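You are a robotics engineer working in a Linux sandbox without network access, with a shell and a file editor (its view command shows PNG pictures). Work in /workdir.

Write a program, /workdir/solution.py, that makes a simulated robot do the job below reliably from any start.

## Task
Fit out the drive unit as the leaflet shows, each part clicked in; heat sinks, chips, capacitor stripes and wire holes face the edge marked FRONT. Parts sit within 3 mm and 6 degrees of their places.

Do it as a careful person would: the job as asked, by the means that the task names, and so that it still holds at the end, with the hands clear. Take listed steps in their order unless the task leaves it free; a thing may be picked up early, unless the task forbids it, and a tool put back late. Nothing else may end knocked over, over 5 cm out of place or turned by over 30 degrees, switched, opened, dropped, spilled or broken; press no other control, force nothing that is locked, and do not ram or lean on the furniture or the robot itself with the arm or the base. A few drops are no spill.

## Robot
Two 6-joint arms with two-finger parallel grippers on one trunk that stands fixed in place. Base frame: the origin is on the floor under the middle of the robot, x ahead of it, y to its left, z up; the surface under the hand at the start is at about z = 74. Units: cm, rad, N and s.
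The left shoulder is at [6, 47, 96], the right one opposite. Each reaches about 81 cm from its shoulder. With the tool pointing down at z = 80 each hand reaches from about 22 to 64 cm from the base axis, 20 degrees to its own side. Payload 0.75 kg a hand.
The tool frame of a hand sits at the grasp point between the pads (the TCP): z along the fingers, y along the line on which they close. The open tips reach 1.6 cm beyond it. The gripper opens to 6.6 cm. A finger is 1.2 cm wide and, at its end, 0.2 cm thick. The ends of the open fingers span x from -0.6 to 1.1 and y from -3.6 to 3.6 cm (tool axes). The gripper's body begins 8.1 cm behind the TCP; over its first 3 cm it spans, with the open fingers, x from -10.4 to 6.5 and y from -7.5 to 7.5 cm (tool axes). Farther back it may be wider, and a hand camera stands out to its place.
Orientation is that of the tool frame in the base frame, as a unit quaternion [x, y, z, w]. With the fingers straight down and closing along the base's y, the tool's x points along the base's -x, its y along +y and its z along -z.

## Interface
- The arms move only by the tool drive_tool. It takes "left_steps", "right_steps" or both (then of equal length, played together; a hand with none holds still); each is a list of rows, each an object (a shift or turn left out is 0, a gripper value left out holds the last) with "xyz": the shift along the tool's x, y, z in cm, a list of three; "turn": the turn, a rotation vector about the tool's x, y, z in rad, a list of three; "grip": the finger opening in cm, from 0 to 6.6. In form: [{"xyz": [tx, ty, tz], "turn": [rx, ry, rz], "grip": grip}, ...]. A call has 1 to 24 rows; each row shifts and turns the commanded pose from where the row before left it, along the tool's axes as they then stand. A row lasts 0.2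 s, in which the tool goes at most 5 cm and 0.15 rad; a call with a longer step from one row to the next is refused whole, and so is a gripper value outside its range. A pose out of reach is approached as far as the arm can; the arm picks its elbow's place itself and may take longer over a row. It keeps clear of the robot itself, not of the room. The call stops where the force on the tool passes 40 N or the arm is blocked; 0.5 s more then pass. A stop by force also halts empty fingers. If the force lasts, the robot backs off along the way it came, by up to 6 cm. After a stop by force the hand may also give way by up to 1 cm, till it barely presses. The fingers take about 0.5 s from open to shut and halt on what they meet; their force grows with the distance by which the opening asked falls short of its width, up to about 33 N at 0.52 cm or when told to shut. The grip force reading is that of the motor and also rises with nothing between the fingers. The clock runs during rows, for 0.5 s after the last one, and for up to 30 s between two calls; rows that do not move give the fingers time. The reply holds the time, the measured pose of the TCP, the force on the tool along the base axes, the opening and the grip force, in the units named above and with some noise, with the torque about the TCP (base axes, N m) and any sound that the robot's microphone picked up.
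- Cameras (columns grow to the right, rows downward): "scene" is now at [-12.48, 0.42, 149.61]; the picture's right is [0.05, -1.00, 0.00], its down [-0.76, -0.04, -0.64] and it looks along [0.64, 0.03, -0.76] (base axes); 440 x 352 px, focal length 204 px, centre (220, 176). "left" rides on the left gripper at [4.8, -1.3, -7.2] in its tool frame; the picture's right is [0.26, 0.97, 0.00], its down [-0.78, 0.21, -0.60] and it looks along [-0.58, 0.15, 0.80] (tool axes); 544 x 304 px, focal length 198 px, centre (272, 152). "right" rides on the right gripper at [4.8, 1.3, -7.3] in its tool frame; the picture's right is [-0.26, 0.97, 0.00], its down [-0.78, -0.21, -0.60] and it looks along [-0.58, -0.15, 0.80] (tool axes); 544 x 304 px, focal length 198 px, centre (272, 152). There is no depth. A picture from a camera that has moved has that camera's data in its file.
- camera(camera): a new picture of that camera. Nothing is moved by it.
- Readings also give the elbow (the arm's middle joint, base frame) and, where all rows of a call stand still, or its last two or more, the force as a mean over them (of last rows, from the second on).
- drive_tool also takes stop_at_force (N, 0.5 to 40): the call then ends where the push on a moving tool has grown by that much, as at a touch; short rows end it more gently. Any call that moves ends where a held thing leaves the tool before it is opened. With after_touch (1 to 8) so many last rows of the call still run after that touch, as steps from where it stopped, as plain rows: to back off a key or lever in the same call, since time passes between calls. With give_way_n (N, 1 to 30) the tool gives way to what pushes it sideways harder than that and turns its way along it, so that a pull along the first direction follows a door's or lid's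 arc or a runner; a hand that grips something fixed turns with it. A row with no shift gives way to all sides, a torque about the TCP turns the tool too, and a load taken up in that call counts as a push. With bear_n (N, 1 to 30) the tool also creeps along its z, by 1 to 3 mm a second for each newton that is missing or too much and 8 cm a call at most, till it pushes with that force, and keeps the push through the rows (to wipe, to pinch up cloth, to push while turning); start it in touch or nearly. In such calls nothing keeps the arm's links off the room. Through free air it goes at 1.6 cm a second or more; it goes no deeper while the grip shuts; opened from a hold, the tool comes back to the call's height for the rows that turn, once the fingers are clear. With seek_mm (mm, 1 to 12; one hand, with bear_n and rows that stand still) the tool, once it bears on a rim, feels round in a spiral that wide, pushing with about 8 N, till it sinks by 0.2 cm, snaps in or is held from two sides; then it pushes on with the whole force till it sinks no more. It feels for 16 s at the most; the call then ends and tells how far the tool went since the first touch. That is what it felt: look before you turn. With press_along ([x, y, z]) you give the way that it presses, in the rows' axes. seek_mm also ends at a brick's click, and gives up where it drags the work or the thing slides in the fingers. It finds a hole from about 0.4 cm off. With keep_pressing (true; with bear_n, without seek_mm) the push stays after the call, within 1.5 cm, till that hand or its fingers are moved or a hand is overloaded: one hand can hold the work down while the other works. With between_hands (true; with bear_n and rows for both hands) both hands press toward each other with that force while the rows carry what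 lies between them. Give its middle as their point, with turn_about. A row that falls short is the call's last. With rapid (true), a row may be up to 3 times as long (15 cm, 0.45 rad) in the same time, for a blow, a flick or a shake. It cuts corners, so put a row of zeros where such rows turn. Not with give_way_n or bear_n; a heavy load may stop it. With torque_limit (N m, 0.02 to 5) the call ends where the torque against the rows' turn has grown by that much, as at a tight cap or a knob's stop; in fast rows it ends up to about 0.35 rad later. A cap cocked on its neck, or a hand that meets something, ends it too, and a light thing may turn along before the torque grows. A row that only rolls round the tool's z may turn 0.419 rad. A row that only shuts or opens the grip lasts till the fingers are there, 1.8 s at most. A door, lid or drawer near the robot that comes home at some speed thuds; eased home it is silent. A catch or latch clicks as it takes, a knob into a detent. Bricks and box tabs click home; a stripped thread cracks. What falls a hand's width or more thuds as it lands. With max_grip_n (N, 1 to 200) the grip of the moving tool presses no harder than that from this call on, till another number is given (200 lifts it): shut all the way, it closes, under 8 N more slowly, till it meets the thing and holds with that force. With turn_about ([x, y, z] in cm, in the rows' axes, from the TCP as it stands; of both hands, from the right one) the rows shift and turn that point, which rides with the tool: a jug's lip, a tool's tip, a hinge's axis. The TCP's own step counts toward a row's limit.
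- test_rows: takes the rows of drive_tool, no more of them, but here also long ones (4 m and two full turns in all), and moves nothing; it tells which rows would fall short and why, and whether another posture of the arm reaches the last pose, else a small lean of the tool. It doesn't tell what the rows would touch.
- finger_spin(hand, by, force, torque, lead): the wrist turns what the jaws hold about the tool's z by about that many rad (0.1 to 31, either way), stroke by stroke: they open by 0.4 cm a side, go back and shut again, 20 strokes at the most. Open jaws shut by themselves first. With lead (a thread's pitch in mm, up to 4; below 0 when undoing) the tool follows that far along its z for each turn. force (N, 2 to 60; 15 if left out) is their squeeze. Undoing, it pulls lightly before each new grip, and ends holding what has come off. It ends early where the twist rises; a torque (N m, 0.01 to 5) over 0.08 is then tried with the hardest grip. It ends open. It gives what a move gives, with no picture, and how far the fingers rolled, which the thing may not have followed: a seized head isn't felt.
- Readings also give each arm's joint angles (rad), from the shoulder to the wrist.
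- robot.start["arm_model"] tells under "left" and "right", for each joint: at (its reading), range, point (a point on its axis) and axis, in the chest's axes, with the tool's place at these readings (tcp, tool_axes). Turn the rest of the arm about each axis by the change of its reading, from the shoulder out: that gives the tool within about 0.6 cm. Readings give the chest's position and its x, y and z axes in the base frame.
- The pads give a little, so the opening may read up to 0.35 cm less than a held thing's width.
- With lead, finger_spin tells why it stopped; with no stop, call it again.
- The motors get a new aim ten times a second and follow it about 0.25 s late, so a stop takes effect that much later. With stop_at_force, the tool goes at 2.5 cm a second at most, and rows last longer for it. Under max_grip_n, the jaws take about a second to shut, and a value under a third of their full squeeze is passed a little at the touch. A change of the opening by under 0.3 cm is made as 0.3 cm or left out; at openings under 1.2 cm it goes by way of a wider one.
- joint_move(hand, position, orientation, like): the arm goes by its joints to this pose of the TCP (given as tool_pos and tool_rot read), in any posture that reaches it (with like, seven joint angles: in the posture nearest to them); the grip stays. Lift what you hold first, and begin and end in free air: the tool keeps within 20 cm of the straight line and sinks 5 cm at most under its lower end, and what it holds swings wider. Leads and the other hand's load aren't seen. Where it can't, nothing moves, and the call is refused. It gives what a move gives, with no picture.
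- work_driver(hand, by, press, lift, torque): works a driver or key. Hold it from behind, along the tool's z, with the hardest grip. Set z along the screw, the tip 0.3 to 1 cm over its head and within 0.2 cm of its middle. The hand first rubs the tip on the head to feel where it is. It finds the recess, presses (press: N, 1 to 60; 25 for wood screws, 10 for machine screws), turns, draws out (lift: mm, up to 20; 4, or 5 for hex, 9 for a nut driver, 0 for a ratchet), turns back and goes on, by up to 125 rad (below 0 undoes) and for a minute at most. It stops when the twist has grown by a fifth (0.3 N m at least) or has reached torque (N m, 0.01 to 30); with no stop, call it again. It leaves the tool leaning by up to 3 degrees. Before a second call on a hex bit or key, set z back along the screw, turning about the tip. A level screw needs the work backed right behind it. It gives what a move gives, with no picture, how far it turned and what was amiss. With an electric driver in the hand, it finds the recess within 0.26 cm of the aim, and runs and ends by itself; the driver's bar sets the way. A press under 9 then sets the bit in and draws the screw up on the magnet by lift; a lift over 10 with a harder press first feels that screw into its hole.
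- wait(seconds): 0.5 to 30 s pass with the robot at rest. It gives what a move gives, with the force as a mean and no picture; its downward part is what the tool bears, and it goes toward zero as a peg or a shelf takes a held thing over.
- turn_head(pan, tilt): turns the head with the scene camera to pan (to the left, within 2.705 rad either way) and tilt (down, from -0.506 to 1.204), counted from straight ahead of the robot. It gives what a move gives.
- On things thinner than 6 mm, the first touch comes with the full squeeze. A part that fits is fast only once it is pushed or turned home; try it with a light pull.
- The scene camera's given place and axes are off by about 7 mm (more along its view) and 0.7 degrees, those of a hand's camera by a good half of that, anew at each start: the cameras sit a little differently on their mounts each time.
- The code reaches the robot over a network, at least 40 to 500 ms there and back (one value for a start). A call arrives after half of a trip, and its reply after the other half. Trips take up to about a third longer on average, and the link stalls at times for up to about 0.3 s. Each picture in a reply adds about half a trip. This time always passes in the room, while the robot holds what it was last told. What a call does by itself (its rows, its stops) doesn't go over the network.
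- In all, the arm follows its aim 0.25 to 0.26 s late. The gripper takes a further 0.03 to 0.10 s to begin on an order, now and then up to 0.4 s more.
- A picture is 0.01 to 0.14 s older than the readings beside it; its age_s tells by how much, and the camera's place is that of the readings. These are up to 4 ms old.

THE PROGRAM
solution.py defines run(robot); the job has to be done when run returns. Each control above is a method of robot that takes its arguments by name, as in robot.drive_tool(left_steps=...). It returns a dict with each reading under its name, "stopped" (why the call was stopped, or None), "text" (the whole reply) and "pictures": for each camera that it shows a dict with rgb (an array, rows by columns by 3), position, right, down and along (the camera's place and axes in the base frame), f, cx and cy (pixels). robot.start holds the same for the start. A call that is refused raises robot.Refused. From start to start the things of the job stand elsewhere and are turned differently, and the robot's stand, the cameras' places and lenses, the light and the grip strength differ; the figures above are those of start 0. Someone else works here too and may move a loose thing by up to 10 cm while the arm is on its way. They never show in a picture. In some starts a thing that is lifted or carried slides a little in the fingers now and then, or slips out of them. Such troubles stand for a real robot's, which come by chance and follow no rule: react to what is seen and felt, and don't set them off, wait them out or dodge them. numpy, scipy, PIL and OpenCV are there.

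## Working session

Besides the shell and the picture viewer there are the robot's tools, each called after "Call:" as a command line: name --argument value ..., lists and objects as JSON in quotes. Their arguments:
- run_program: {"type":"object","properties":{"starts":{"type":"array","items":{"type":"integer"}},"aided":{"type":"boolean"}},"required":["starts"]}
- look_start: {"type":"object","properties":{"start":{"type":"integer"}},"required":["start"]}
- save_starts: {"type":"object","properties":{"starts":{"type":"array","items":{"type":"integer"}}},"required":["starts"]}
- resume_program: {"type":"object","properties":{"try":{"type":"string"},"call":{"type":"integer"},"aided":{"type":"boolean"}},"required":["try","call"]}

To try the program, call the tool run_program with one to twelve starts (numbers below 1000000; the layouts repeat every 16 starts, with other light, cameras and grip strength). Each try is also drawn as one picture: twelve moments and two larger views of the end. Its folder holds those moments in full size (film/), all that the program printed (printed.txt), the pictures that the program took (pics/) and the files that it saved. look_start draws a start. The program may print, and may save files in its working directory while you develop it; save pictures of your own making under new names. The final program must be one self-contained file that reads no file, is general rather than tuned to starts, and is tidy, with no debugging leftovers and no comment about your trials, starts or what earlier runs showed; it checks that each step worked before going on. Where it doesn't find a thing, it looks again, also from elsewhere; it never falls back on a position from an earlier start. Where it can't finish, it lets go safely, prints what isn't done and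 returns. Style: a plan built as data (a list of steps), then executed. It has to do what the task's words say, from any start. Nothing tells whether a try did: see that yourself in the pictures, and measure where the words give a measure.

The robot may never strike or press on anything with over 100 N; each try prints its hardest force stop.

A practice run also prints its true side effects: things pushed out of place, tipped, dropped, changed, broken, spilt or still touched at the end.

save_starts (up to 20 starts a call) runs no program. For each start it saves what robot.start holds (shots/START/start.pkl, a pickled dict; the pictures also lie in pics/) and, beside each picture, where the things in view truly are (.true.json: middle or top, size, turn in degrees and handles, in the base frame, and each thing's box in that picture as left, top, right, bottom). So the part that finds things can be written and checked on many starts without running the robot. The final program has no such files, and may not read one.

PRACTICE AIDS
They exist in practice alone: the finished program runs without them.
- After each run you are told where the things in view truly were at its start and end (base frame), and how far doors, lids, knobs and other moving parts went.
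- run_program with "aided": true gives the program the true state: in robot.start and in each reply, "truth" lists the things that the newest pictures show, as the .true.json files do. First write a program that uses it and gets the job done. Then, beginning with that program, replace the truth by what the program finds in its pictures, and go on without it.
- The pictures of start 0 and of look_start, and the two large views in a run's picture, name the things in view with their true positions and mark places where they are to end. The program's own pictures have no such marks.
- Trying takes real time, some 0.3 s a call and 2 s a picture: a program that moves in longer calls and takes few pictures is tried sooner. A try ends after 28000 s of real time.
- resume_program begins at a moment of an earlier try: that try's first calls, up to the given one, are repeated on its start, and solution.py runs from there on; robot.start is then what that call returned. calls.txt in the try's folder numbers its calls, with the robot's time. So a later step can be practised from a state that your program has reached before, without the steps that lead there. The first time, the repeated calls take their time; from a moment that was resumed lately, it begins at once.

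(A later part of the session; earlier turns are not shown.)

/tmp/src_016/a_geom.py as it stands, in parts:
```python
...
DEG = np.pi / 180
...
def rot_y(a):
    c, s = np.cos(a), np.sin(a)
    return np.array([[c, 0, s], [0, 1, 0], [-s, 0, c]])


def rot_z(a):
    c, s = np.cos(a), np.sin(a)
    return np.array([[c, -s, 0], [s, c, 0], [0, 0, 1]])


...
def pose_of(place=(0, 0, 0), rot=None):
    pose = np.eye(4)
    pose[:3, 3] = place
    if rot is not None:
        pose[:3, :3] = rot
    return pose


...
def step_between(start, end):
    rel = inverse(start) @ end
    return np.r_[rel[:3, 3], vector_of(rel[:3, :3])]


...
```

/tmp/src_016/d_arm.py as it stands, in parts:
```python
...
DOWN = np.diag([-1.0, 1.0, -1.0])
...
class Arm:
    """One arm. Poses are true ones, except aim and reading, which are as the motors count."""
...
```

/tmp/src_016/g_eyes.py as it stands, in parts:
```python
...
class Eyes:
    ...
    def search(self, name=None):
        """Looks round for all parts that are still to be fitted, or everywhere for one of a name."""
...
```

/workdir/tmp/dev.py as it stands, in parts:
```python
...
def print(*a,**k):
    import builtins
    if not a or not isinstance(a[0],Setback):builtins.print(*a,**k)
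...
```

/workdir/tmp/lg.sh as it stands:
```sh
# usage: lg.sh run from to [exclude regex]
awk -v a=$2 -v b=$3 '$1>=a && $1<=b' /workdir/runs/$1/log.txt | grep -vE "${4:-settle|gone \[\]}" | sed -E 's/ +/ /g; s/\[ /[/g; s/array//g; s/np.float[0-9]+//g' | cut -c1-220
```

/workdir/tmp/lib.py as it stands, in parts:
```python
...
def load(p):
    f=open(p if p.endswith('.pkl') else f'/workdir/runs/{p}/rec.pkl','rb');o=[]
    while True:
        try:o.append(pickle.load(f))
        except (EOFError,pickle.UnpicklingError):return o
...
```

```bash
cd /workdir && sh tmp/lg.sh 016_start15 689 705 'gone|tray|board|press' | cut -c1-150 | head -14; cat tmp/mk.sh; cat > tmp/exp4.py <<'E'
def run(robot):
    a=Arm('left',robot.start);out=[]
    for y,z,tilt,spin in [(0,z,t,s) for z in (76.5,) for t in (-30,-15,0,15,30) for s in (0,90,180)]+[(25,76.5,0,90),(25,76.5,15,90),(-15,76.5,0,90),(47,76.5,0,90),(0,82,0,90),(0,85,0,90),(0,88,0,90)]:
        rot=rot_y(tilt*DEG)@rot_z(-spin*DEG)@DOWN
        P=[a.reading,pose_of((30,y,92),rot),pose_of((30,y,z),rot)]+[pose_of((x,y,z),rot) for x in np.arange(27,16.9,-.5)]
        S=[step_between(p,q).tolist() for p,q in zip(P,P[1:])]
        try:r=robot.test_rows(left_steps=[dict(xyz=s[:3],turn=s[3:]) for s in S]);out.append(((y,z,tilt,spin),r['text']))
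        except robot.Refused as e:out.append(((y,z,tilt,spin),str(e)))
    pickle.dump(out,open('out.pkl','wb'))
E
sh tmp/mk.sh tmp/exp4.py
```

```text
689 969 << ["stopped in row 3 (left hand): the force on the tool changed by as much as was asked; the commanded pose now lies on the row's line, as fa
689 969 SETBACK the left arm fell short
690 971 plan 0 1.72 pick 0.11 skew 0.0 left close[-1. 0. 0.] along[0. -0.26 -0.97] tip[0. -0.1 1.3]
693 980 wanted ('3-way terminal block', 0.86, 3.8, ([0.13, -0.04, 0.38, -0.34, -0.86, 0.33]), 1)
693 980 cost 0.11 0.11 sunk -0.36
694 982 settle [0.06 -0. -0.15] [0.1 0.17 -0.19]
694 982 settle [-0.24 -0.17 -2.43] [0.1 0.17 -0.19]
695 984 settle [0.13 -0.21 0.09] [0.31 0.02 0.07]
696 985 settle [0.05 -0.04 0.22] [0.03 0.21 0.13]
697 986 settle [0.07 -0.01 0.09] [-0.02 -0.04 0.02]
698 987 shut 2.4 2.48 [-0.02 0.09 0.05 0.19 0.21 -0.15]
701 990 hold firm 0.81 758 loose 0.82 717 [-0. -0. -0.03 -0.19 -0.01 -0.06]
701 990 move 0 0.67 0
703 992 hold firm 0.64 356 loose 0.63 324 [0.01 -0.01 0.07 -0.16 0.08 -0.02]
cd /workdir; cat src/[a-y]_*.py tmp/dev.py "$@" > solution.py; python3 -m py_compile solution.py
```

Call:
run_program --starts '[15]' --aided true

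```text
start 15: the program ran to its end; ended at 1 s after 22 calls; force stops 0; side effects: none; picture: runs/017_start15/film.png
truly, at the start (base frame, cm): drive unit middle [39.0, -5.0, 76.0], turned -90.0 degrees; power card middle [47.5, 32.0, 77.0], turned -90.0 degrees; power card middle [47.5, 25.0, 77.0], turned -90.0 degrees; power card middle [47.5, 18.0, 77.0], turned -90.0 degrees; control card middle [42.0, 22.0, 77.0], turned -90.0 degrees; relay middle [53.9, 11.1, 75.8], turned -36.0 degrees; relay middle [45.4, 45.5, 75.8], turned -34.0 degrees; relay middle [27.5, 12.3, 75.8], turned -136.0 degrees; capacitor middle [53.8, -21.7, 76.0], turned 103.0 degrees; capacitor middle [29.7, -34.7, 76.0], turned -83.0 degrees; choke middle [41.2, -49.5, 75.2], turned -139.0 degrees; choke middle [55.9, -30.9, 75.2], turned -18.0 degrees; blue fuse middle [55.0, 6.0, 74.4], turned 94.0 degrees; red fuse middle [47.2, 38.2, 74.7], turned 71.0 degrees; yellow fuse middle [25.7, 0.6, 74.4], turned -142.0 degrees; five-way terminal block middle [56.1, -13.8, 75.3], turned -62.0 degrees
truly, at the end (base frame, cm): drive unit middle [39.0, -5.0, 76.0], turned -90.0 degrees; power card middle [47.5, 32.0, 77.0], turned -90.0 degrees; power card middle [47.5, 25.0, 77.0], turned -90.0 degrees; power card middle [47.5, 18.0, 77.0], turned -90.0 degrees; control card middle [42.0, 22.0, 77.0], turned -90.0 degrees; relay middle [53.9, 11.1, 75.8], turned -36.0 degrees; relay middle [45.4, 45.5, 75.8], turned -34.0 degrees; relay middle [27.5, 12.3, 75.8], turned -136.0 degrees; capacitor middle [53.8, -21.7, 76.0], turned 103.0 degrees; capacitor middle [29.7, -34.7, 76.0], turned -83.0 degrees; choke middle [41.2, -49.5, 75.2], turned -139.0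 degrees; choke middle [55.9, -30.9, 75.2], turned -18.0 degrees; blue fuse middle [55.0, 6.0, 74.4], turned 94.0 degrees; red fuse middle [47.2, 38.2, 74.7], turned 71.0 degrees; yellow fuse middle [25.7, 0.6, 74.4], turned -142.0 degrees; five-way terminal block middle [56.1, -13.8, 75.3], turned -62.0 degrees
```

```bash
cd /workdir && python3 - <<'E'
import pickle,re
O=pickle.load(open('runs/017_start15/out.pkl','rb'))
print(O[4][1][:600])
for k,t in O:
    m=re.search(r'rows? (\d+)',t);print(k,m and 27-(int(m[1])-4)*.5,"body" in t)
E
```

```text
left hand would fall short: row 5, 6, 7, 8, 9, 10, 11, 12, 13, 14, 15, 16, 17, 18, 19, 20, 21, 22, 23 (row 5: the arm would meet the robot's body; short by 0.7 cm and 0.0 rad; no clear posture reaches the last pose from here)
(0, 76.5, -30, 0) 27.0 True
(0, 76.5, -30, 90) 27.5 True
(0, 76.5, -30, 180) 28.0 True
(0, 76.5, -15, 0) 25.5 True
(0, 76.5, -15, 90) 26.5 True
(0, 76.5, -15, 180) 21.5 True
(0, 76.5, 0, 0) 20.0 True
(0, 76.5, 0, 90) 23.5 True
(0, 76.5, 0, 180) 20.0 True
(0, 76.5, 15, 0) 19.0 True
(0, 76.5, 15, 90) 22.0 True
(0, 76.5, 15, 180) 18.5 True
(0, 76.5, 30, 0) 18.5 True
(0, 76.5, 30, 90) 21.0 True
(0, 76.5, 30, 180) 28.5 False
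(25, 76.5, 0, 90) 23.5 True
(25, 76.5, 15, 90) 22.0 True
(-15, 76.5, 0, 90) 28.5 False
(47, 76.5, 0, 90) 24.5 True
(0, 82, 0, 90) 22.0 True
(0, 85, 0, 90) None False
(0, 88, 0, 90) None False
```

```bash
cd /workdir && wc -l src/*.py && cat src/b_things.py src/e_room.py src/e_scan.py
```

```text
   104 src/a_geom.py
    76 src/b_shapes.py
   178 src/b_things.py
   239 src/c_vision.py
   136 src/d_arm.py
   186 src/e_room.py
   221 src/e_scan.py
   229 src/f_body.py
   285 src/g_eyes.py
   236 src/h_plan.py
   276 src/i_work.py
  2166 total
def front_face(x, y, width, bottom, top):
    return np.array([[-.5, 0, bottom], [.5, 0, bottom], [.5, 0, top], [-.5, 0, top]]) * (width, 0, 1) + (x, y, 0)


def card_shape(length, paint):
    shape = Shape()
    shape.box(0, 0, (length, 0.24), 1.0, 5.2, paint)
    shape.box(0, 0, (length - 1.4, 0.24), 0, 1.0, paint)
    if paint == 'tan':
        shape.box(0, -0.245, (4.2, 0.25), 1.9, 5.0, 'fin', 'white')
        for x in np.linspace(-2.03, 2.03, 9):
            shape.box(x, -0.745, (0.16, 0.75), 1.9, 5.0, 'fin', 'white')
    else:
        shape.box(-1.25, -0.26, (2.05, 0.28), 2.25, 4.3, 'black')
        shape.box(1.5, -0.26, (1.9, 0.28), 3.3, 4.3, 'black')
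    return shape.done(0.012)


def relay_shape():
    shape = Shape()
    shape.box(0, 0, (1.8, 2.8), 0.6, 3.6, 'orange')
    for x, y in itertools.product((-0.46, 0.46), (-0.92, 0.92)):
        shape.box(x, y, (0.5, 0.1), 0, 0.6, 'steel')
    return shape.done()


def capacitor_shape():
    shape = Shape()
    loops = [np.roll(circle(0, 0, radius, z, 16), 5, 0) for radius, z in ((1.23, 0), (1.23, 3.86), (1.12, 3.98), (0.98, 3.98))]
    for lower, upper, paint, share in zip(loops, loops[1:], ('sleeve', 'black', 'black'), (2, 4, 16)):
        shape.band(lower, upper, paint, share)
    shape.paints[0] = 'steel'
    shape.cap(loops[-1], 'steel')
    shape.cap(loops[0][::-1], 'black')
    shape.box(0, -0.84, (0.95, 0.7), 3.9, 4.0, 'steel', 'white')
    return shape.done()


def choke_shape():
    shape = Shape()
    shape.box(0, 0, (2.8, 2.8), 0, 0.88, 'black')
    loops = [circle(0, 0, radius, z) for radius, z in ((1.25, 0.88), (1.25, 2.09), (0.52, 2.14))]
    shape.band(*loops[:2], 'copper', 2, 0.7)
    shape.band(*loops[1:], 'copper', 4)
    shape.cap(loops[2], 'hole')
    wire = np.array([[(x, -0.07, z), (x, 0.07, z)] for x, z in ((1.31, 0.88), (1.31, 2.15), (0.52, 2.2))])
    for lower, upper, dim in zip(wire, wire[1:], (0.4, 0.7)):
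        for angles in np.split(0.046 + np.arange(24) * np.pi / 12, 8):
            shape.add([np.vstack([lower, upper[::-1]]) @ rot_z(-angle) for angle in angles], 'copper', dim)
    return shape.done()


def fuse_shape(paint):
    shape = Shape()
    shape.box(0, 0, (2.9, 0.86), 1.2, 3.3, paint)
    for x in (-0.83, 0.83):
        shape.box(x, 0, (0.85, 0.2), 0, 1.2, 'steel')
    for x in (-0.26, 0.26):
        shape.band(oblong(x, 0, (0.42, 0.62), 3.31), oblong(x, 0, (0.18, 0.42), 3.31), 'hole' if paint == 'yellow' else 'white', 4)
    return shape.done(0.02)


def block_shape(ways):
    shape = Shape()
    shape.box(0, 0, (0.76 * ways + 0.2, 1.8), 0, 2.58, 'green')
    for x in (np.arange(ways) - (ways - 1) / 2) * 0.76:
        shape.cap(circle(x, 0.26, 0.23, 2.6, 8), 'steel')
        shape.add([front_face(x, -0.91, 0.46, 1.3, 2.05)], 'hole')
    return shape.done()


def tray_shape():
    shape = Shape()
    shape.box(0, 0, (21.2, 21.6), 0, 1.3, 'black')
    for side in (-1, 1):
        shape.box(11.25 * side, 0, (1.3, 21.6), 0, 0.4, 'black')
        for y in (-10.2, 10.2):
            shape.cap(circle(11.2 * side, y, 0.35, 0.55, 8), 'steel')
    return shape.done()


def leaflet_shape():
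    shape = Shape()
    shape.add([[(0, 21, 0), (0, -21, 0), (13.2, -21, 26.5), (13.2, 21, 26.5)]], 'white')
    return shape.done()


def finger_loops(gap, side):
    """Sections through a finger in the tool's frame, from its tip back."""
    z = np.array([1.6, -1.0, -2.4, -3.2, -4.0, -4.6, -5.2, -5.7, -6.2, -6.8, -9.0])
    near = [0.735, 1.305, 1.604, 1.778, 1.918, 2.617, 2.746, 2.507, 1.951, 2.091, 1.082]
    far = -0.215 - 0.333 * (1.6 - z)
    inner, outer = -0.014 + 0.089 * (1.6 - z), np.minimum(0.134 + 0.403 * (1.6 - z), 2.465)
    return [oblong((a + b) / 2, side * (gap + c + d) / 2, (a - b, d - c), h)
            for a, b, c, d, h in zip(near, far, inner, outer, z)]


def hand_shape(gap, sections=11, part=None, hold=None):
    """The fingers, from their tips back to a section, with what they hold."""
    shape = Shape()
    for side in (1, -1):
        loops = finger_loops(gap, side)[:sections]
        for upper, lower in zip(loops, loops[1:]):
            shape.band(lower, upper, 'black')
        shape.cap(loops[0], 'black')
    if part:
        shape.join(part.shape, hold)
    return shape.done()


# ---------------------------------------------------------------- the job

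TABLE, PCB, FLOOR, SLOT_FLOOR = 74.0, 2.4, 2.6, 0.4
TIP, PADS = np.array([0.26, 0, 1.6]), np.array([0.26, 0, 1.1])
TRAY, LEAFLET = tray_shape(), leaflet_shape()
Socket = namedtuple('Socket', 'outer inner top paint contacts')
Kind = namedtuple('Kind', 'sort shape paint turns socket')
Step = namedtuple('Step', 'part x y')

KINDS = {
    'power card': Kind('card', card_shape(5.4, 'tan'), 'tan', 1, Socket((4.95, 1.2), (4.32, 0.54), 3.5, 'black', 0)),
    'control card': Kind('card', card_shape(6.2, 'navy'), 'navy', 1, Socket((5.78, 1.2), (5.1, 0.54), 3.5, 'white', 0)),
    'relay': Kind('relay', relay_shape(), 'orange', 2, Socket((2.33, 3.32), (2.0, 3.0), 3.9, 'black', 0.45)),
    'capacitor': Kind('capacitor', capacitor_shape(), 'sleeve', 1, Socket((3.04, 3.04), (2.62, 2.62), 3.35, 'black', 0.62)),
    'choke': Kind('choke', choke_shape(), 'copper', 4, Socket((3.4, 3.4), (2.94, 2.94), 3.2, 'white', 0.7))}
for colour in ('blue', 'red', 'yellow'):
    KINDS[f'{colour} fuse'] = Kind('fuse', fuse_shape(colour), colour, 2, Socket((3.34, 1.14), (2.74, 0.52), 3.8, 'black', 0))
for count in (2, 3, 4, 5):
    KINDS[f'{count}-way terminal block'] = Kind('block', block_shape(count), 'green', 1, Socket(
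        (0.76 * count + 0.74, 2.34), (0.76 * count + 0.4, 2.0), 3.4, 'leaf', 0.19 * count + 0.05))

# The leaflet's steps. Places are in the board's frame: x to the right seen from FRONT, y to the back.
PLAN = [
    Step('power card', -10.0, 7.2), Step('power card', -3.4, 7.2), Step('power card', 3.2, 7.2),
    Step('control card', 10.1, 7.2),
    Step('relay', -11.0, 2.2), Step('relay', -6.2, 2.2), Step('relay', -1.4, 2.2),
    Step('capacitor', 4.5, 2.4), Step('capacitor', 10.3, 2.4),
    Step('choke', 4.5, -2.4), Step('choke', 10.3, -2.4),
    Step('blue fuse', -11.0, -2.5), Step('red fuse', -6.2, -2.5), Step('yellow fuse', -1.4, -2.5),
    Step('3-way terminal block', -10.8, -7.2), Step('5-way terminal block', -4.0, -7.2),
    Step('2-way terminal block', 2.5, -7.2), Step('4-way terminal block', 9.0, -7.2)]


def twins_of(kind):
    """The turns after which a part is the same as before."""
    return np.array([pose_of(rot=rot_z(2 * np.pi * i / kind.turns)) for i in range(kind.turns)])


def seat_of(step):
    return pose_of((step.x, step.y, FLOOR))


@lru_cache(None)
def board_shape(filled=()):
    """The drive unit with the parts of these steps in it."""
    shape = Shape()
    loops = [oblong(0, 0, size, z) for size, z in (
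        ((27.7, 19.2), 1.0), ((27.7, 19.2), PCB - 0.2), ((27.56, 19.08), PCB - 0.2), ((27.56, 19.08), PCB))]
    for lower, upper, paint in zip(loops, loops[1:], ('fin', 'steel', 'leaf')):
        shape.band(lower, upper, paint)
    shape.cap(loops[-1], 'pcb')
    for x, y in itertools.product((-13.2, 0, 13.2), (-9.0, 9.0)):
        shape.band(circle(x, y, 0.29, PCB + 0.03, 8), circle(x, y, 0.1, PCB + 0.03, 8), 'steel', 8)
    for step in PLAN:
        kind, (_, x, y) = KINDS[step.part], step
        outer, inner, top, paint, contacts = kind.socket
        if kind.sort == 'capacitor':
            shape.well(circle(x, y, outer[0] / 2, PCB), circle(x, y, inner[0] / 2, FLOOR - 0.04), top, paint, 4)
            shape.box(x, y - 1.69, (0.96, 0.79), PCB, 3.44, 'white')
        else:
            shape.well(oblong(x, y, outer, PCB), oblong(x, y, inner, FLOOR - 0.04), top, paint)
        if contacts:
            shape.add([oblong(x + side * contacts, y, (0.33, 0.83), FLOOR - 0.02) for side in (-1, 1)], 'gold')
        if step in filled:
            shape.join(kind.shape, seat_of(step))
    return shape.done()


# ---------------------------------------------------------------- keeping clear

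Box = namedtuple('Box', 'pose half')


def box_of(pose, low, high):
    low, high = np.asarray(low, float), np.asarray(high, float)
    return Box(pose @ pose_of((low + high) / 2), (high - low) / 2)


def boxes_of(kind, pose):
    low, high = kind.shape.low, kind.shape.high
    if kind.sort == 'card':
        return [box_of(pose, (low[0], -high[1], 0), high), box_of(pose, low + (0.6, 0, 1.9), high - (0.6, 0, 0.2))]
    return [box_of(pose, low, high)]


BENCH = box_of(np.eye(4), (-50, -150, 0), (150, 150, TABLE))
STAND = box_of(np.eye(4), (-40, -70, 80), (17, 70, 84.5))
POSTS = [box_of(pose_of((x, y, 0)), (-6, -6, 80), (6, 6, top)) for x, y, top in ((6, 47, 100), (6, -47, 100), (-12, 0, 155))]
CLUTTER = box_of(np.eye(4), (-50, -150, 0), (150, 150, TABLE + 4))


def distances(box, points):
    """How far points lie outside a box; inside, below 0."""
    beyond = np.abs((points - box.pose[:3, 3]) @ box.pose[:3, :3]) - box.half
    return norm(np.maximum(beyond, 0), axis=-1) + np.minimum(beyond.max(-1), 0)


def clearance(boxes, balls, far=3.0):
    """The least gap, up to far, between the boxes and each set of balls (x, y, z, radius)."""
    flat = balls.reshape(-1, 4)
    gaps = np.full(len(flat), far)
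    low, high = (np.ascontiguousarray((flat[:, :3] + sign * (flat[:, 3:] + far)).T) for sign in (-1, 1))
    for box in boxes:
        middle, extent = box.pose[:3, 3:], (np.abs(box.pose[:3, :3]) @ box.half)[:, None]
        near = np.flatnonzero(((low < middle + extent) & (high > middle - extent)).all(0))
        gaps[near] = np.minimum(gaps[near], distances(box, flat[near, :3]) - flat[near, 3])
    return gaps.reshape(balls.shape[:-1]).min(-1, initial=far)


def gap_between(balls, others):
    """The least gap between each set of balls and one other set."""
    return (cdist(balls.reshape(-1, 4)[:, :3], others[:, :3]) - others[:, 3] - balls.reshape(-1, 4)[:, 3:]).reshape(
        balls.shape[:-2] + (-1,)).min(-1)


def placed(poses, balls):
    middles = balls[..., :3] @ np.swapaxes(poses[..., :3, :3], -1, -2) + poses[..., None, :3, 3]
    return np.concatenate([middles, np.broadcast_to(balls[..., 3:], middles.shape[:-1] + (1,))], -1)


@lru_cache(None)
def shut_hand(side):
    """Balls that cover the gripper, with a margin round its body but none at the fingertips, and how they open."""
    balls = [(x, 0, z, 3.9, 0) for x in (-8.3, -4.5) for z in (-11.2, -13.5)]
    balls += [(0, y, -10.4, 3.4, 0) for y in (-5.6, -2.8, 0, 2.8, 5.6)]
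    balls += [(5.2, -1.4 * side, -8.6, 2.1, 0), (3.5, -0.8 * side, -11.5, 2.8, 0), (0, 0, -14, 4.2, 0), (0, 0, -17, 4.2, 0)]
    loops = finger_loops(0, 1)
    for loop in [loops[0] + (loops[1] - loops[0]) * t for t in (0, 0.25, 0.5, 0.75, 1, 1.3)] + loops[2:10:2]:
        points = np.vstack([loop, (loop[0] + loop[1]) / 2, (loop[2] + loop[3]) / 2])
        balls += [(x, y * finger, z, 0.05 * (1.6 - z), finger / 2) for x, y, z in points for finger in (1, -1)]
    return np.array(balls)[:, :4], np.array(balls)[:, 4:] * (0, 1, 0, 0)


BODY, TIPS = np.s_[:13], np.s_[13:85]


def hand_balls(side, gaps, which=np.s_[:]):
    balls, opening = shut_hand(side)
    return balls[which] + np.asarray(gaps)[..., None, None] * opening[which]


def part_balls(shape):
    grid = np.array(list(itertools.product(*np.linspace(shape.low, shape.high, 3).T)))
    return np.c_[grid, np.zeros(len(grid))]


def link_balls(arm, joints):
    elbow, wrist, _ = arm.links(joints)
    middles = [arm.shoulder + (elbow - arm.shoulder) * t for t in (0.6, 0.8)]
    middles = np.stack(middles + [elbow + (wrist - elbow) * t for t in np.linspace(0, 1, 7)], -2)
    return np.concatenate([middles, np.full(middles.shape[:-1] + (1,), 5.5)], -1)


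def arm_balls(arm, joints, gap):
    """Balls that cover an arm, its gripper and what it holds."""
    balls = hand_balls(arm.side, gap)
    if arm.part:
        balls = np.vstack([balls, placed(arm.hold, part_balls(arm.part.shape))])
    return np.concatenate([placed(pose_of(arm.errors[6:9]) @ arm.links(joints)[2], balls), link_balls(arm, joints)], -2)


class Part:
    """A loose part with its pose and the information on that pose."""

    def __init__(self, name, pose, info):
        self.name, self.pose, self.info = name, pose, info
        self.kind, self.shape = KINDS[name], KINDS[name].shape
        self.score, self.rivals, self.looks, self.sunk = 0.0, [], 0, 0.0

    @property
    def middle(self):
        return carry(self.pose, self.shape.middle)

    def turned(self, angle):
        return pose_of(self.middle, rot_z(angle)) @ pose_of(-self.middle) @ self.pose

    def like(self, other, angle, height=0.35):
        return (self.name == other.name and abs(self.middle[2] - other.middle[2]) < height
                and min(apart(pose, other.pose)[1] for pose in self.pose @ twins_of(self.kind)) < angle)


class Room:
    """What is known about the things on the bench."""

    def __init__(self):
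        self.board = self.tray = None
        self.leaflet, self.parts, self.filled = [], [], ()

    def supports(self, without=None):
        """Boxes for what a part can lie on."""
        boxes = [BENCH]
        if self.tray is not None:
            boxes += [box_of(self.tray, (-x, -10.8, 0), (x, 10.8, z)) for x, z in ((10.6, 1.3), (11.9, 0.4))]
        if self.board is not None:
            boxes.append(box_of(self.board, (-13.9, -9.65, 0), (13.9, 9.65, PCB)))
            for step in PLAN:
                kind, seat = KINDS[step.part], self.board @ seat_of(step)
                x, y = np.array(kind.socket.outer) / 2
                boxes.append(box_of(seat, (-x, -y, -0.2), (x, y, kind.socket.top - FLOOR)))
                if step in self.filled and step is not without:
                    boxes += boxes_of(kind, seat)
        return boxes

    def boxes(self, without=None):
        loose = [box for part in self.parts if part is not without for box in boxes_of(part.kind, part.pose)]
        return [STAND] + POSTS + self.leaflet + self.supports(without) + loose

    def heights(self, places):
        """The height of the support at each place."""
        tops = np.full(len(places), TABLE)
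        for box in self.supports():
            over = (np.abs((places - box.pose[:3, 3]) @ box.pose[:3, :2]) < box.half[:2]).all(1)
            tops = np.maximum(tops, over * (box.pose[2, 3] + box.half[2]))
        return tops

    def lying(self, name, pose):
        """A part at a rough pose; it may lean where its support is uneven."""
        kind = KINDS[name]
        middle = kind.shape.middle
        uneven = np.ptp(self.heights(carry(pose, middle + 1.1 * (part_balls(kind.shape)[:, :3] - middle)))) > 0.1
        lean = 0.2 if uneven or kind.sort == 'card' else 0.008
        info = belief(pose[:3, :3], (0.6, 0.6, 0.4 if uneven else 0.2), (lean, lean, 0.2))
        if kind.sort == 'card' and pose[2, 2] > 0.9:
            info = belief(np.eye(3), (0.6, 0.6, 0.2), (0.02, 0.005, 0.2))
        about = adjoint(pose_of(-middle))
        return Part(name, pose, about.T @ info @ about)

    def add(self, part):
        """Lists a part as resting on its support, and keeps how much lower it was seen."""
        corners = carry(part.pose, part.shape.quads.reshape(-1, 3))
        sunk = (np.minimum(self.heights(corners), self.heights(0.6 * corners + 0.4 * part.middle)) - corners[:, 2]).max()
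        if part.kind.sort == 'card' and part.pose[2, 2] > 0.9:
            sunk = TABLE + SLOT_FLOOR - part.pose[2, 3]
        part.sunk = sunk if abs(sunk) < 1.2 else 0.0
        for rival in part.rivals:
            rival.pose = shifted(rival.pose, part.sunk * Z)
        self.parts.append(part)

    def off_board(self, places):
        """How far places lie beside the board."""
        return distances(box_of(self.board, (-14, -10, -50), (14, 10, 50)), places)

    def shape(self):
        shape = Shape()
        shape.cap(oblong(50, 0, (200, 300), TABLE), 'mat')
        shape.band(*(carry(self.board, oblong(0, 0, size, z)) for size, z in (((28.5, 20), 0), ((27.7, 19.2), 1))), 'fin')
        shape.join(board_shape(self.filled), self.board)
        if self.tray is not None:
            shape.join(TRAY, self.tray)
        for part in self.parts:
            shape.join(part.shape, part.pose)
        return shape.done()


# ---------------------------------------------------------------- telling things by their colours

# How much darker and brighter than its paint a surface may look, as logarithms.
SHADES = dict(mat=(-0.42, 0.3), steel=(-0.7, 0.3), white=(-0.55, 0.3), fin=(-1.2, 0.5), sleeve=(-0.6, 0.12),
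              hole=(-1, 0.5), tan=(-1.0, 0.2), copper=(-0.9, 0.25), black=(-0.8, 0.25), navy=(-0.7, 0.35))
FACES = [np.eye(3), rot_x(np.pi), rot_x(np.pi / 2), rot_y(np.pi / 2), rot_x(-np.pi / 2), rot_y(-np.pi / 2)]
Blob = namedtuple('Blob', 'place pixel names whole')


def tones_of(rgb):
    return np.log(np.asarray(rgb, 'f') + 12) @ np.array([[1, -0.5, 1 / 3], [-1, -0.5, 1 / 3], [0, 1, 1 / 3]], 'f')


def misfit(tones, paint, glare=0):
    """How unlike a paint, with this much of a lamp mirrored in it, each pixel is, from 0 to 5."""
    u, v, light = tones_of(np.hypot(PAINT[paint], glare * np.array(PAINT['white'])))
    vivid, (darkest, brightest) = np.hypot(u, v), SHADES.get(paint, (-0.7, 0.2))
    axes = np.array([[u, v, 0], [-v, u, 0], [0, 0, vivid]]) / vivid / [[0.05 + 0.2 * vivid], [0.035 + 0.07 * vivid], [0.1]]
    off = np.abs(cv2.transform(tones, np.c_[axes, -axes @ (u, v, light + (darkest + brightest) / 2)]))
    off[..., 2] = (off[..., 2] - 5 * (brightest - darkest)).clip(0)
    return np.minimum(cv2.transform(off * off, np.full((1, 3), 0.5)), 5)


def opened(mask, size):
    return cv2.morphologyEx(mask.astype(np.uint8), cv2.MORPH_OPEN, np.ones((size, size), np.uint8))


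def islands(mask, least=1):
    """The pixel places of each connected area, the largest first."""
    _, labels, stats, _ = cv2.connectedComponentsWithStats(mask.astype(np.uint8))
    order = 1 + np.argsort(-stats[1:, cv2.CC_STAT_AREA])
    return [np.argwhere(labels == i)[:, ::-1] + 0.5 for i in order if stats[i, cv2.CC_STAT_AREA] >= least]


def hull_of(pixels, like):
    return cv2.fillConvexPoly(np.zeros(like.shape, np.uint8), cv2.convexHull(pixels.astype(np.int32)), 1)


def rests_of(kind):
    """The ways a part can lie."""
    if kind.sort == 'capacitor':
        return FACES[:2] + [FACES[2] @ rot_z(roll) for roll in np.arange(6) * np.pi / 3]
    if kind.paint == 'navy':
        return FACES[::2]
    return FACES[:{1: 6, 2: 4, 4: 3}[kind.turns]]


class Scan:
    """A view read against what is known of the room."""

    def __init__(self, view, room):
        self.view, self.room = view, room
        rgb = blur(view.rgb.astype('f'), 0.5)
        red, green, blue = (few := rgb[::3, ::3].reshape(-1, 3)).T
        bluish = few[(blue > 1.15 * red) & (blue < 2 * red) & (green > 1.08 * red) & (blue > green) & (blue > 70)]
        tones = tones_of(rgb * np.float32(PAINT['mat'] / np.median(np.vstack([bluish, [PAINT['mat']] * 300]), 0)))
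        self.misfits = {paint: misfit(tones, paint) for paint in PAINT}
        for paint, glare in itertools.product(('blue', 'red', 'yellow', 'orange', 'green', 'steel'), (0.4, 0.62)):
            self.misfits[paint] = np.minimum(self.misfits[paint], misfit(tones, paint, glare) + 0.7)
        self.misfits['fin'] = np.min([self.misfits[mirrored] for mirrored in ('fin', 'steel', 'sleeve', 'mat')], 0)
        patches = islands(opened(self.misfits['mat'] < 1, 5), 300)
        self.mat = hull_of(np.vstack(patches + [np.zeros((0 if patches else 1, 2))]), view.free)
        self.known = self.near = self.ground = None

    def expect(self):
        """Works out how unlike the known things and the mat each pixel is."""
        view, shape = self.view, self.room.shape()
        faces, self.near = view.draw(carry(inverse(view.pose), shape.quads))
        paints = np.r_[0, np.array([list(PAINT).index(p) for p in shape.paints])[shape.patch]][faces]
        self.ground = np.full(faces.shape, 5, 'f')
        for i in np.flatnonzero(np.bincount(paints.ravel())):
            np.minimum(self.ground, self.misfits[list(PAINT)[i]], self.ground, where=grow(np.uint8(paints == i), 2) > 0)
        self.known = self.mat | (paints > 0)
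        for box in self.room.leaflet + [STAND]:
            outline = Shape()
            outline.box(0, 0, 2 * box.half[:2], -box.half[2], box.half[2], 'white')
            self.known &= view.draw(carry(inverse(view.pose) @ box.pose, outline.quads))[1] <= self.near
        self.ground[self.known == 0] = 1.5

    def blobs(self, afar=False):
        """The spots that nothing known accounts for."""
        view = self.view
        self.expect()
        usable = self.known * (view.free > 0)
        likest = np.min([self.misfits[paint] for paint in {kind.paint for kind in KINDS.values()} | {'black', 'steel'}], 0)
        odd = (self.ground > (3.5 if afar else likest + 2)) * usable
        edge = grow(np.pad(1 - usable[1:-1, 1:-1], 1, constant_values=1), 3)
        odd = opened(odd, 2) if afar else opened(cv2.morphologyEx(odd, cv2.MORPH_CLOSE, np.ones((3, 3))), 3)
        blobs = []
        for pixels in islands(odd, 6):
            pixel = pixels.mean(0)
            place = view.places(pixel, TABLE + 1.5)
            place = view.places(pixel, self.room.heights(place[None])[0] + 1.5)
            u, v = pixels.T.astype(int)
            each = (carry(inverse(view.pose), place)[2] / view.f) ** 2
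            areas = {name: (self.misfits[kind.paint][v, u] < 2).sum() * each for name, kind in KINDS.items()}
            names = [name for name in KINDS if areas[name] > max(0.25 * max(areas.values()), 0.2)]
            if len(u) * each > 1.2:
                blobs.append(Blob(place, pixel, names or ['capacitor'], not edge[v, u].any()))
        return blobs

    def hides(self, part, near):
        """Where a known thing is well in front of a part that has these inverse depths."""
        return self.near > near * (1 + self.near * (0.3 if part.kind.sort == 'card' and part.pose[2, 2] > 0.9 else 1.2))

    def shown(self, part):
        """Row, column and paint of the pixels at which a part is in sight."""
        view, shape, pose = self.view, part.shape, inverse(self.view.pose) @ part.pose
        faces, near = view.draw(carry(pose, shape.quads))
        v, u = np.nonzero(faces * ~self.hides(part, near) * view.free)
        return v, u, np.array(shape.paints)[shape.patch[faces[v, u] - 1]]

    def lacks(self, part):
        """Whether a part ought to be in plain sight and is not."""
        v, u, paints = self.shown(part)
        there = grow(opened(self.misfits[part.kind.paint] < 3, 2), 2)[v, u][paints == part.kind.paint]
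        whole = len(there) > 250 and min(u.min(), v.min(), self.view.width - u.max(), self.view.height - v.max()) > 5
        return whole and there.mean() < 0.2

    def guesses(self, name, pixel):
        """Rough poses of a part near a pixel, each after its score and the name."""
        view, kind = self.view, KINDS[name]
        shape, camera = kind.shape, inverse(view.pose)
        around = circle(0, 0, 1.2, 0, 6) + view.places(pixel, TABLE + 2)
        levels = set(self.room.heights(around).round(1))
        levels |= {TABLE + 0.4} if TABLE + 1.3 in levels else set()
        size = view.f * norm(shape.high - shape.low) / max(carry(camera, around[0])[2], 6)
        scale = max(1, round(size / 26))
        reach, half = 8, int(0.7 * size / scale) + 1
        paints = sorted(set(shape.paints))
        maps = np.dstack([shrink(cv2.getRectSubPix((self.ground - self.misfits[paint]) * view.free,
                                                   (2 * scale * (half + reach),) * 2, tuple(pixel - 0.5)), scale) for paint in paints])
        windows = np.lib.stride_tricks.sliding_window_view(maps, (2 * half, 2 * half, len(paints)))
        inks = np.vstack([np.zeros(len(paints)), np.array(shape.paints)[shape.patch, None] == paints]).astype('f')
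        centre = (np.array([view.cx, view.cy]) - pixel) / scale + half
        lies = [(rot_z(yaw * DEG) @ rest, floor - ((shape.quads - shape.middle) @ rest[2]).min())
                for floor in levels for rest in rests_of(kind)
                for yaw in range(0, 360 // kind.turns if abs(rest[2, 2]) > 0.5 else 360, 15)]
        stamps = []
        for rot, height in lies:
            quads = carry(camera @ pose_of(view.places(pixel, height), rot), shape.quads - shape.middle)
            stamps.append(inks[draw(quads, view.f / scale, *centre, 2 * half, 2 * half)[0]].ravel())
        found = []
        for (rot, height), scores in zip(lies, np.array(stamps) @ windows.reshape(-1, len(stamps[0])).T):
            place = view.places(pixel + scale * (np.array(divmod(scores.argmax(), 2 * reach + 1))[::-1] - reach), height)
            score = scores.max() * scale ** 2 * (1.1 if rot[2, 2] > 0.9 else 1)
            found.append((score, name, pose_of(place - rot @ shape.middle, rot)))
        return found

    def refine(self, part, odds=1.0, reach=0):
        """A part fitted to this view and scored."""
        view, pose = self.view, inverse(self.view.pose) @ part.pose
        near = grow(view.draw(carry(pose, part.shape.quads))[1], 3)
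        clear = view.without((near > 0) & self.hides(part, near))
        start = slide(clear, part.shape, pose, 2, reach)[1] if reach else pose
        fit = Fit(clear, part.shape, start, (2, 2, 1, 1, 1), part.info, pose)
        part = Part(part.name, view.pose @ fit.pose, part.info + fit.info)
        v, u, paints = self.shown(part)
        gain = self.ground[v, u].sum() - sum(self.misfits[paint][v, u] @ (paints == paint) for paint in set(paints))
        part.match, part.gain = fit.match, gain / (len(u) + 30)
        if fit.match > 0.55 and gain > 0.9 * (len(u) + 30):
            part.score = odds * (gain + 4 * fit.evidence()) * (1.04 if part.pose[2, 2] > 0.9 else 1)
        return part

    def follow(self, part, odds=1.0):
        """A part that is known from another view, fitted to this one."""
        info = np.linalg.inv(np.linalg.inv(part.info) + np.diag(np.repeat((0.35, 0.8 * DEG), 3) ** 2))
        return self.refine(Part(part.name, part.pose, info), odds, 14)

    def recognise(self, names, pixel, earlier=None):
        """The part that lies at a pixel, with the rivals that are nearly as likely; or None."""
        rough = sorted((guess for name in names for guess in self.guesses(name, pixel)), key=lambda guess: -guess[0])
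        chosen = []
        for score, name, pose in rough:
            if len(chosen) == 10 or score <= 0.75 * rough[0][0]:
                break
            part = self.room.lying(name, pose)
            if not any(part.like(other, 0.4) for other in chosen):
                chosen.append(part)
        found = [self.refine(part, 0.9) for part in chosen]
        found += [self.follow(rival, rival.score / earlier.score) for rival in earlier.rivals] if earlier else []
        found.sort(key=lambda part: -part.score)
        if not found or found[0].score <= 0:
            return None
        for part in found:
            if part.score > 0.82 * found[0].score and not any(part.like(other, 0.15) for other in found[0].rivals):
                found[0].rivals.append(part)
        found[0].looks = earlier.looks + 1 if earlier else 1
        return found[0]

    def slab(self, shape, paints, height, turns):
        """The pose of a large, flat thing of these paints on the mat; or None."""
        view = self.view
        mask = np.uint8(np.min([self.misfits[paint] for paint in paints], 0) < 2.5) * self.mat * (view.free > 0)
        fits = []
        for pixels in islands(opened(cv2.morphologyEx(mask, cv2.MORPH_CLOSE, np.ones((7, 7))), 11), 400)[:2]:
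            middle, _, angle = cv2.minAreaRect(view.places(pixels, TABLE + height)[:, :2].astype('f'))
            for quarter in range(4 // turns):
                pose = inverse(view.pose) @ pose_of((*middle, TABLE), rot_z((angle + 90 * quarter) * DEG))
                start = slide(view, shape, pose, 1, 6, (-0.08, 0, 0.08))[1]
                fits.append(Fit(view, shape, start, (1,) * 4, belief(np.eye(3), (3, 3, 0.1), (0.005, 0.005, 0.2)), pose))
        fit = max(fits, key=Fit.evidence, default=None)
        return level(view.pose @ fit.pose) if fit and fit.match > 0.5 else None

    def leaflet(self):
        """A box round the leaflet, which leans back from the mat, in a list that may be empty."""
        view = self.view
        for pixels in islands(opened(self.misfits['white'] < 1.5, 2) & self.mat, 200)[:1]:
            lowest = [(u, pixels[pixels[:, 0] == u, 1].max() + 0.5) for u in np.unique(pixels[:, 0])]
            places = view.places(lowest, TABLE)[:, :2]
            along, through = cv2.fitLine(places.astype('f'), cv2.DIST_L1, 0, 0.01, 0.01).reshape(2, 2)
            edge = places[np.abs((places - through) @ (along[1], -along[0])) < 2]
            foot = pose_of((*(edge[0] + edge[-1]) / 2, TABLE), rot_z(-np.arctan(along[0] / along[1])))
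            start = slide(view, LEAFLET, inverse(view.pose) @ foot, 1, 4)[1]
            prior = belief(np.eye(3), (2, 2, 0.05), (0.01, 0.02, 0.1))
            fit = Fit(view, LEAFLET, start, (1,) * 4, prior, inverse(view.pose) @ foot)
            foot = level(view.pose @ fit.pose) if fit.match > 0.3 else foot
            return [box_of(foot @ pose_of(rot=rot_y(0.46)), (-0.3, -21.5, 0), (20, 21.5, 30))]
        return []
```

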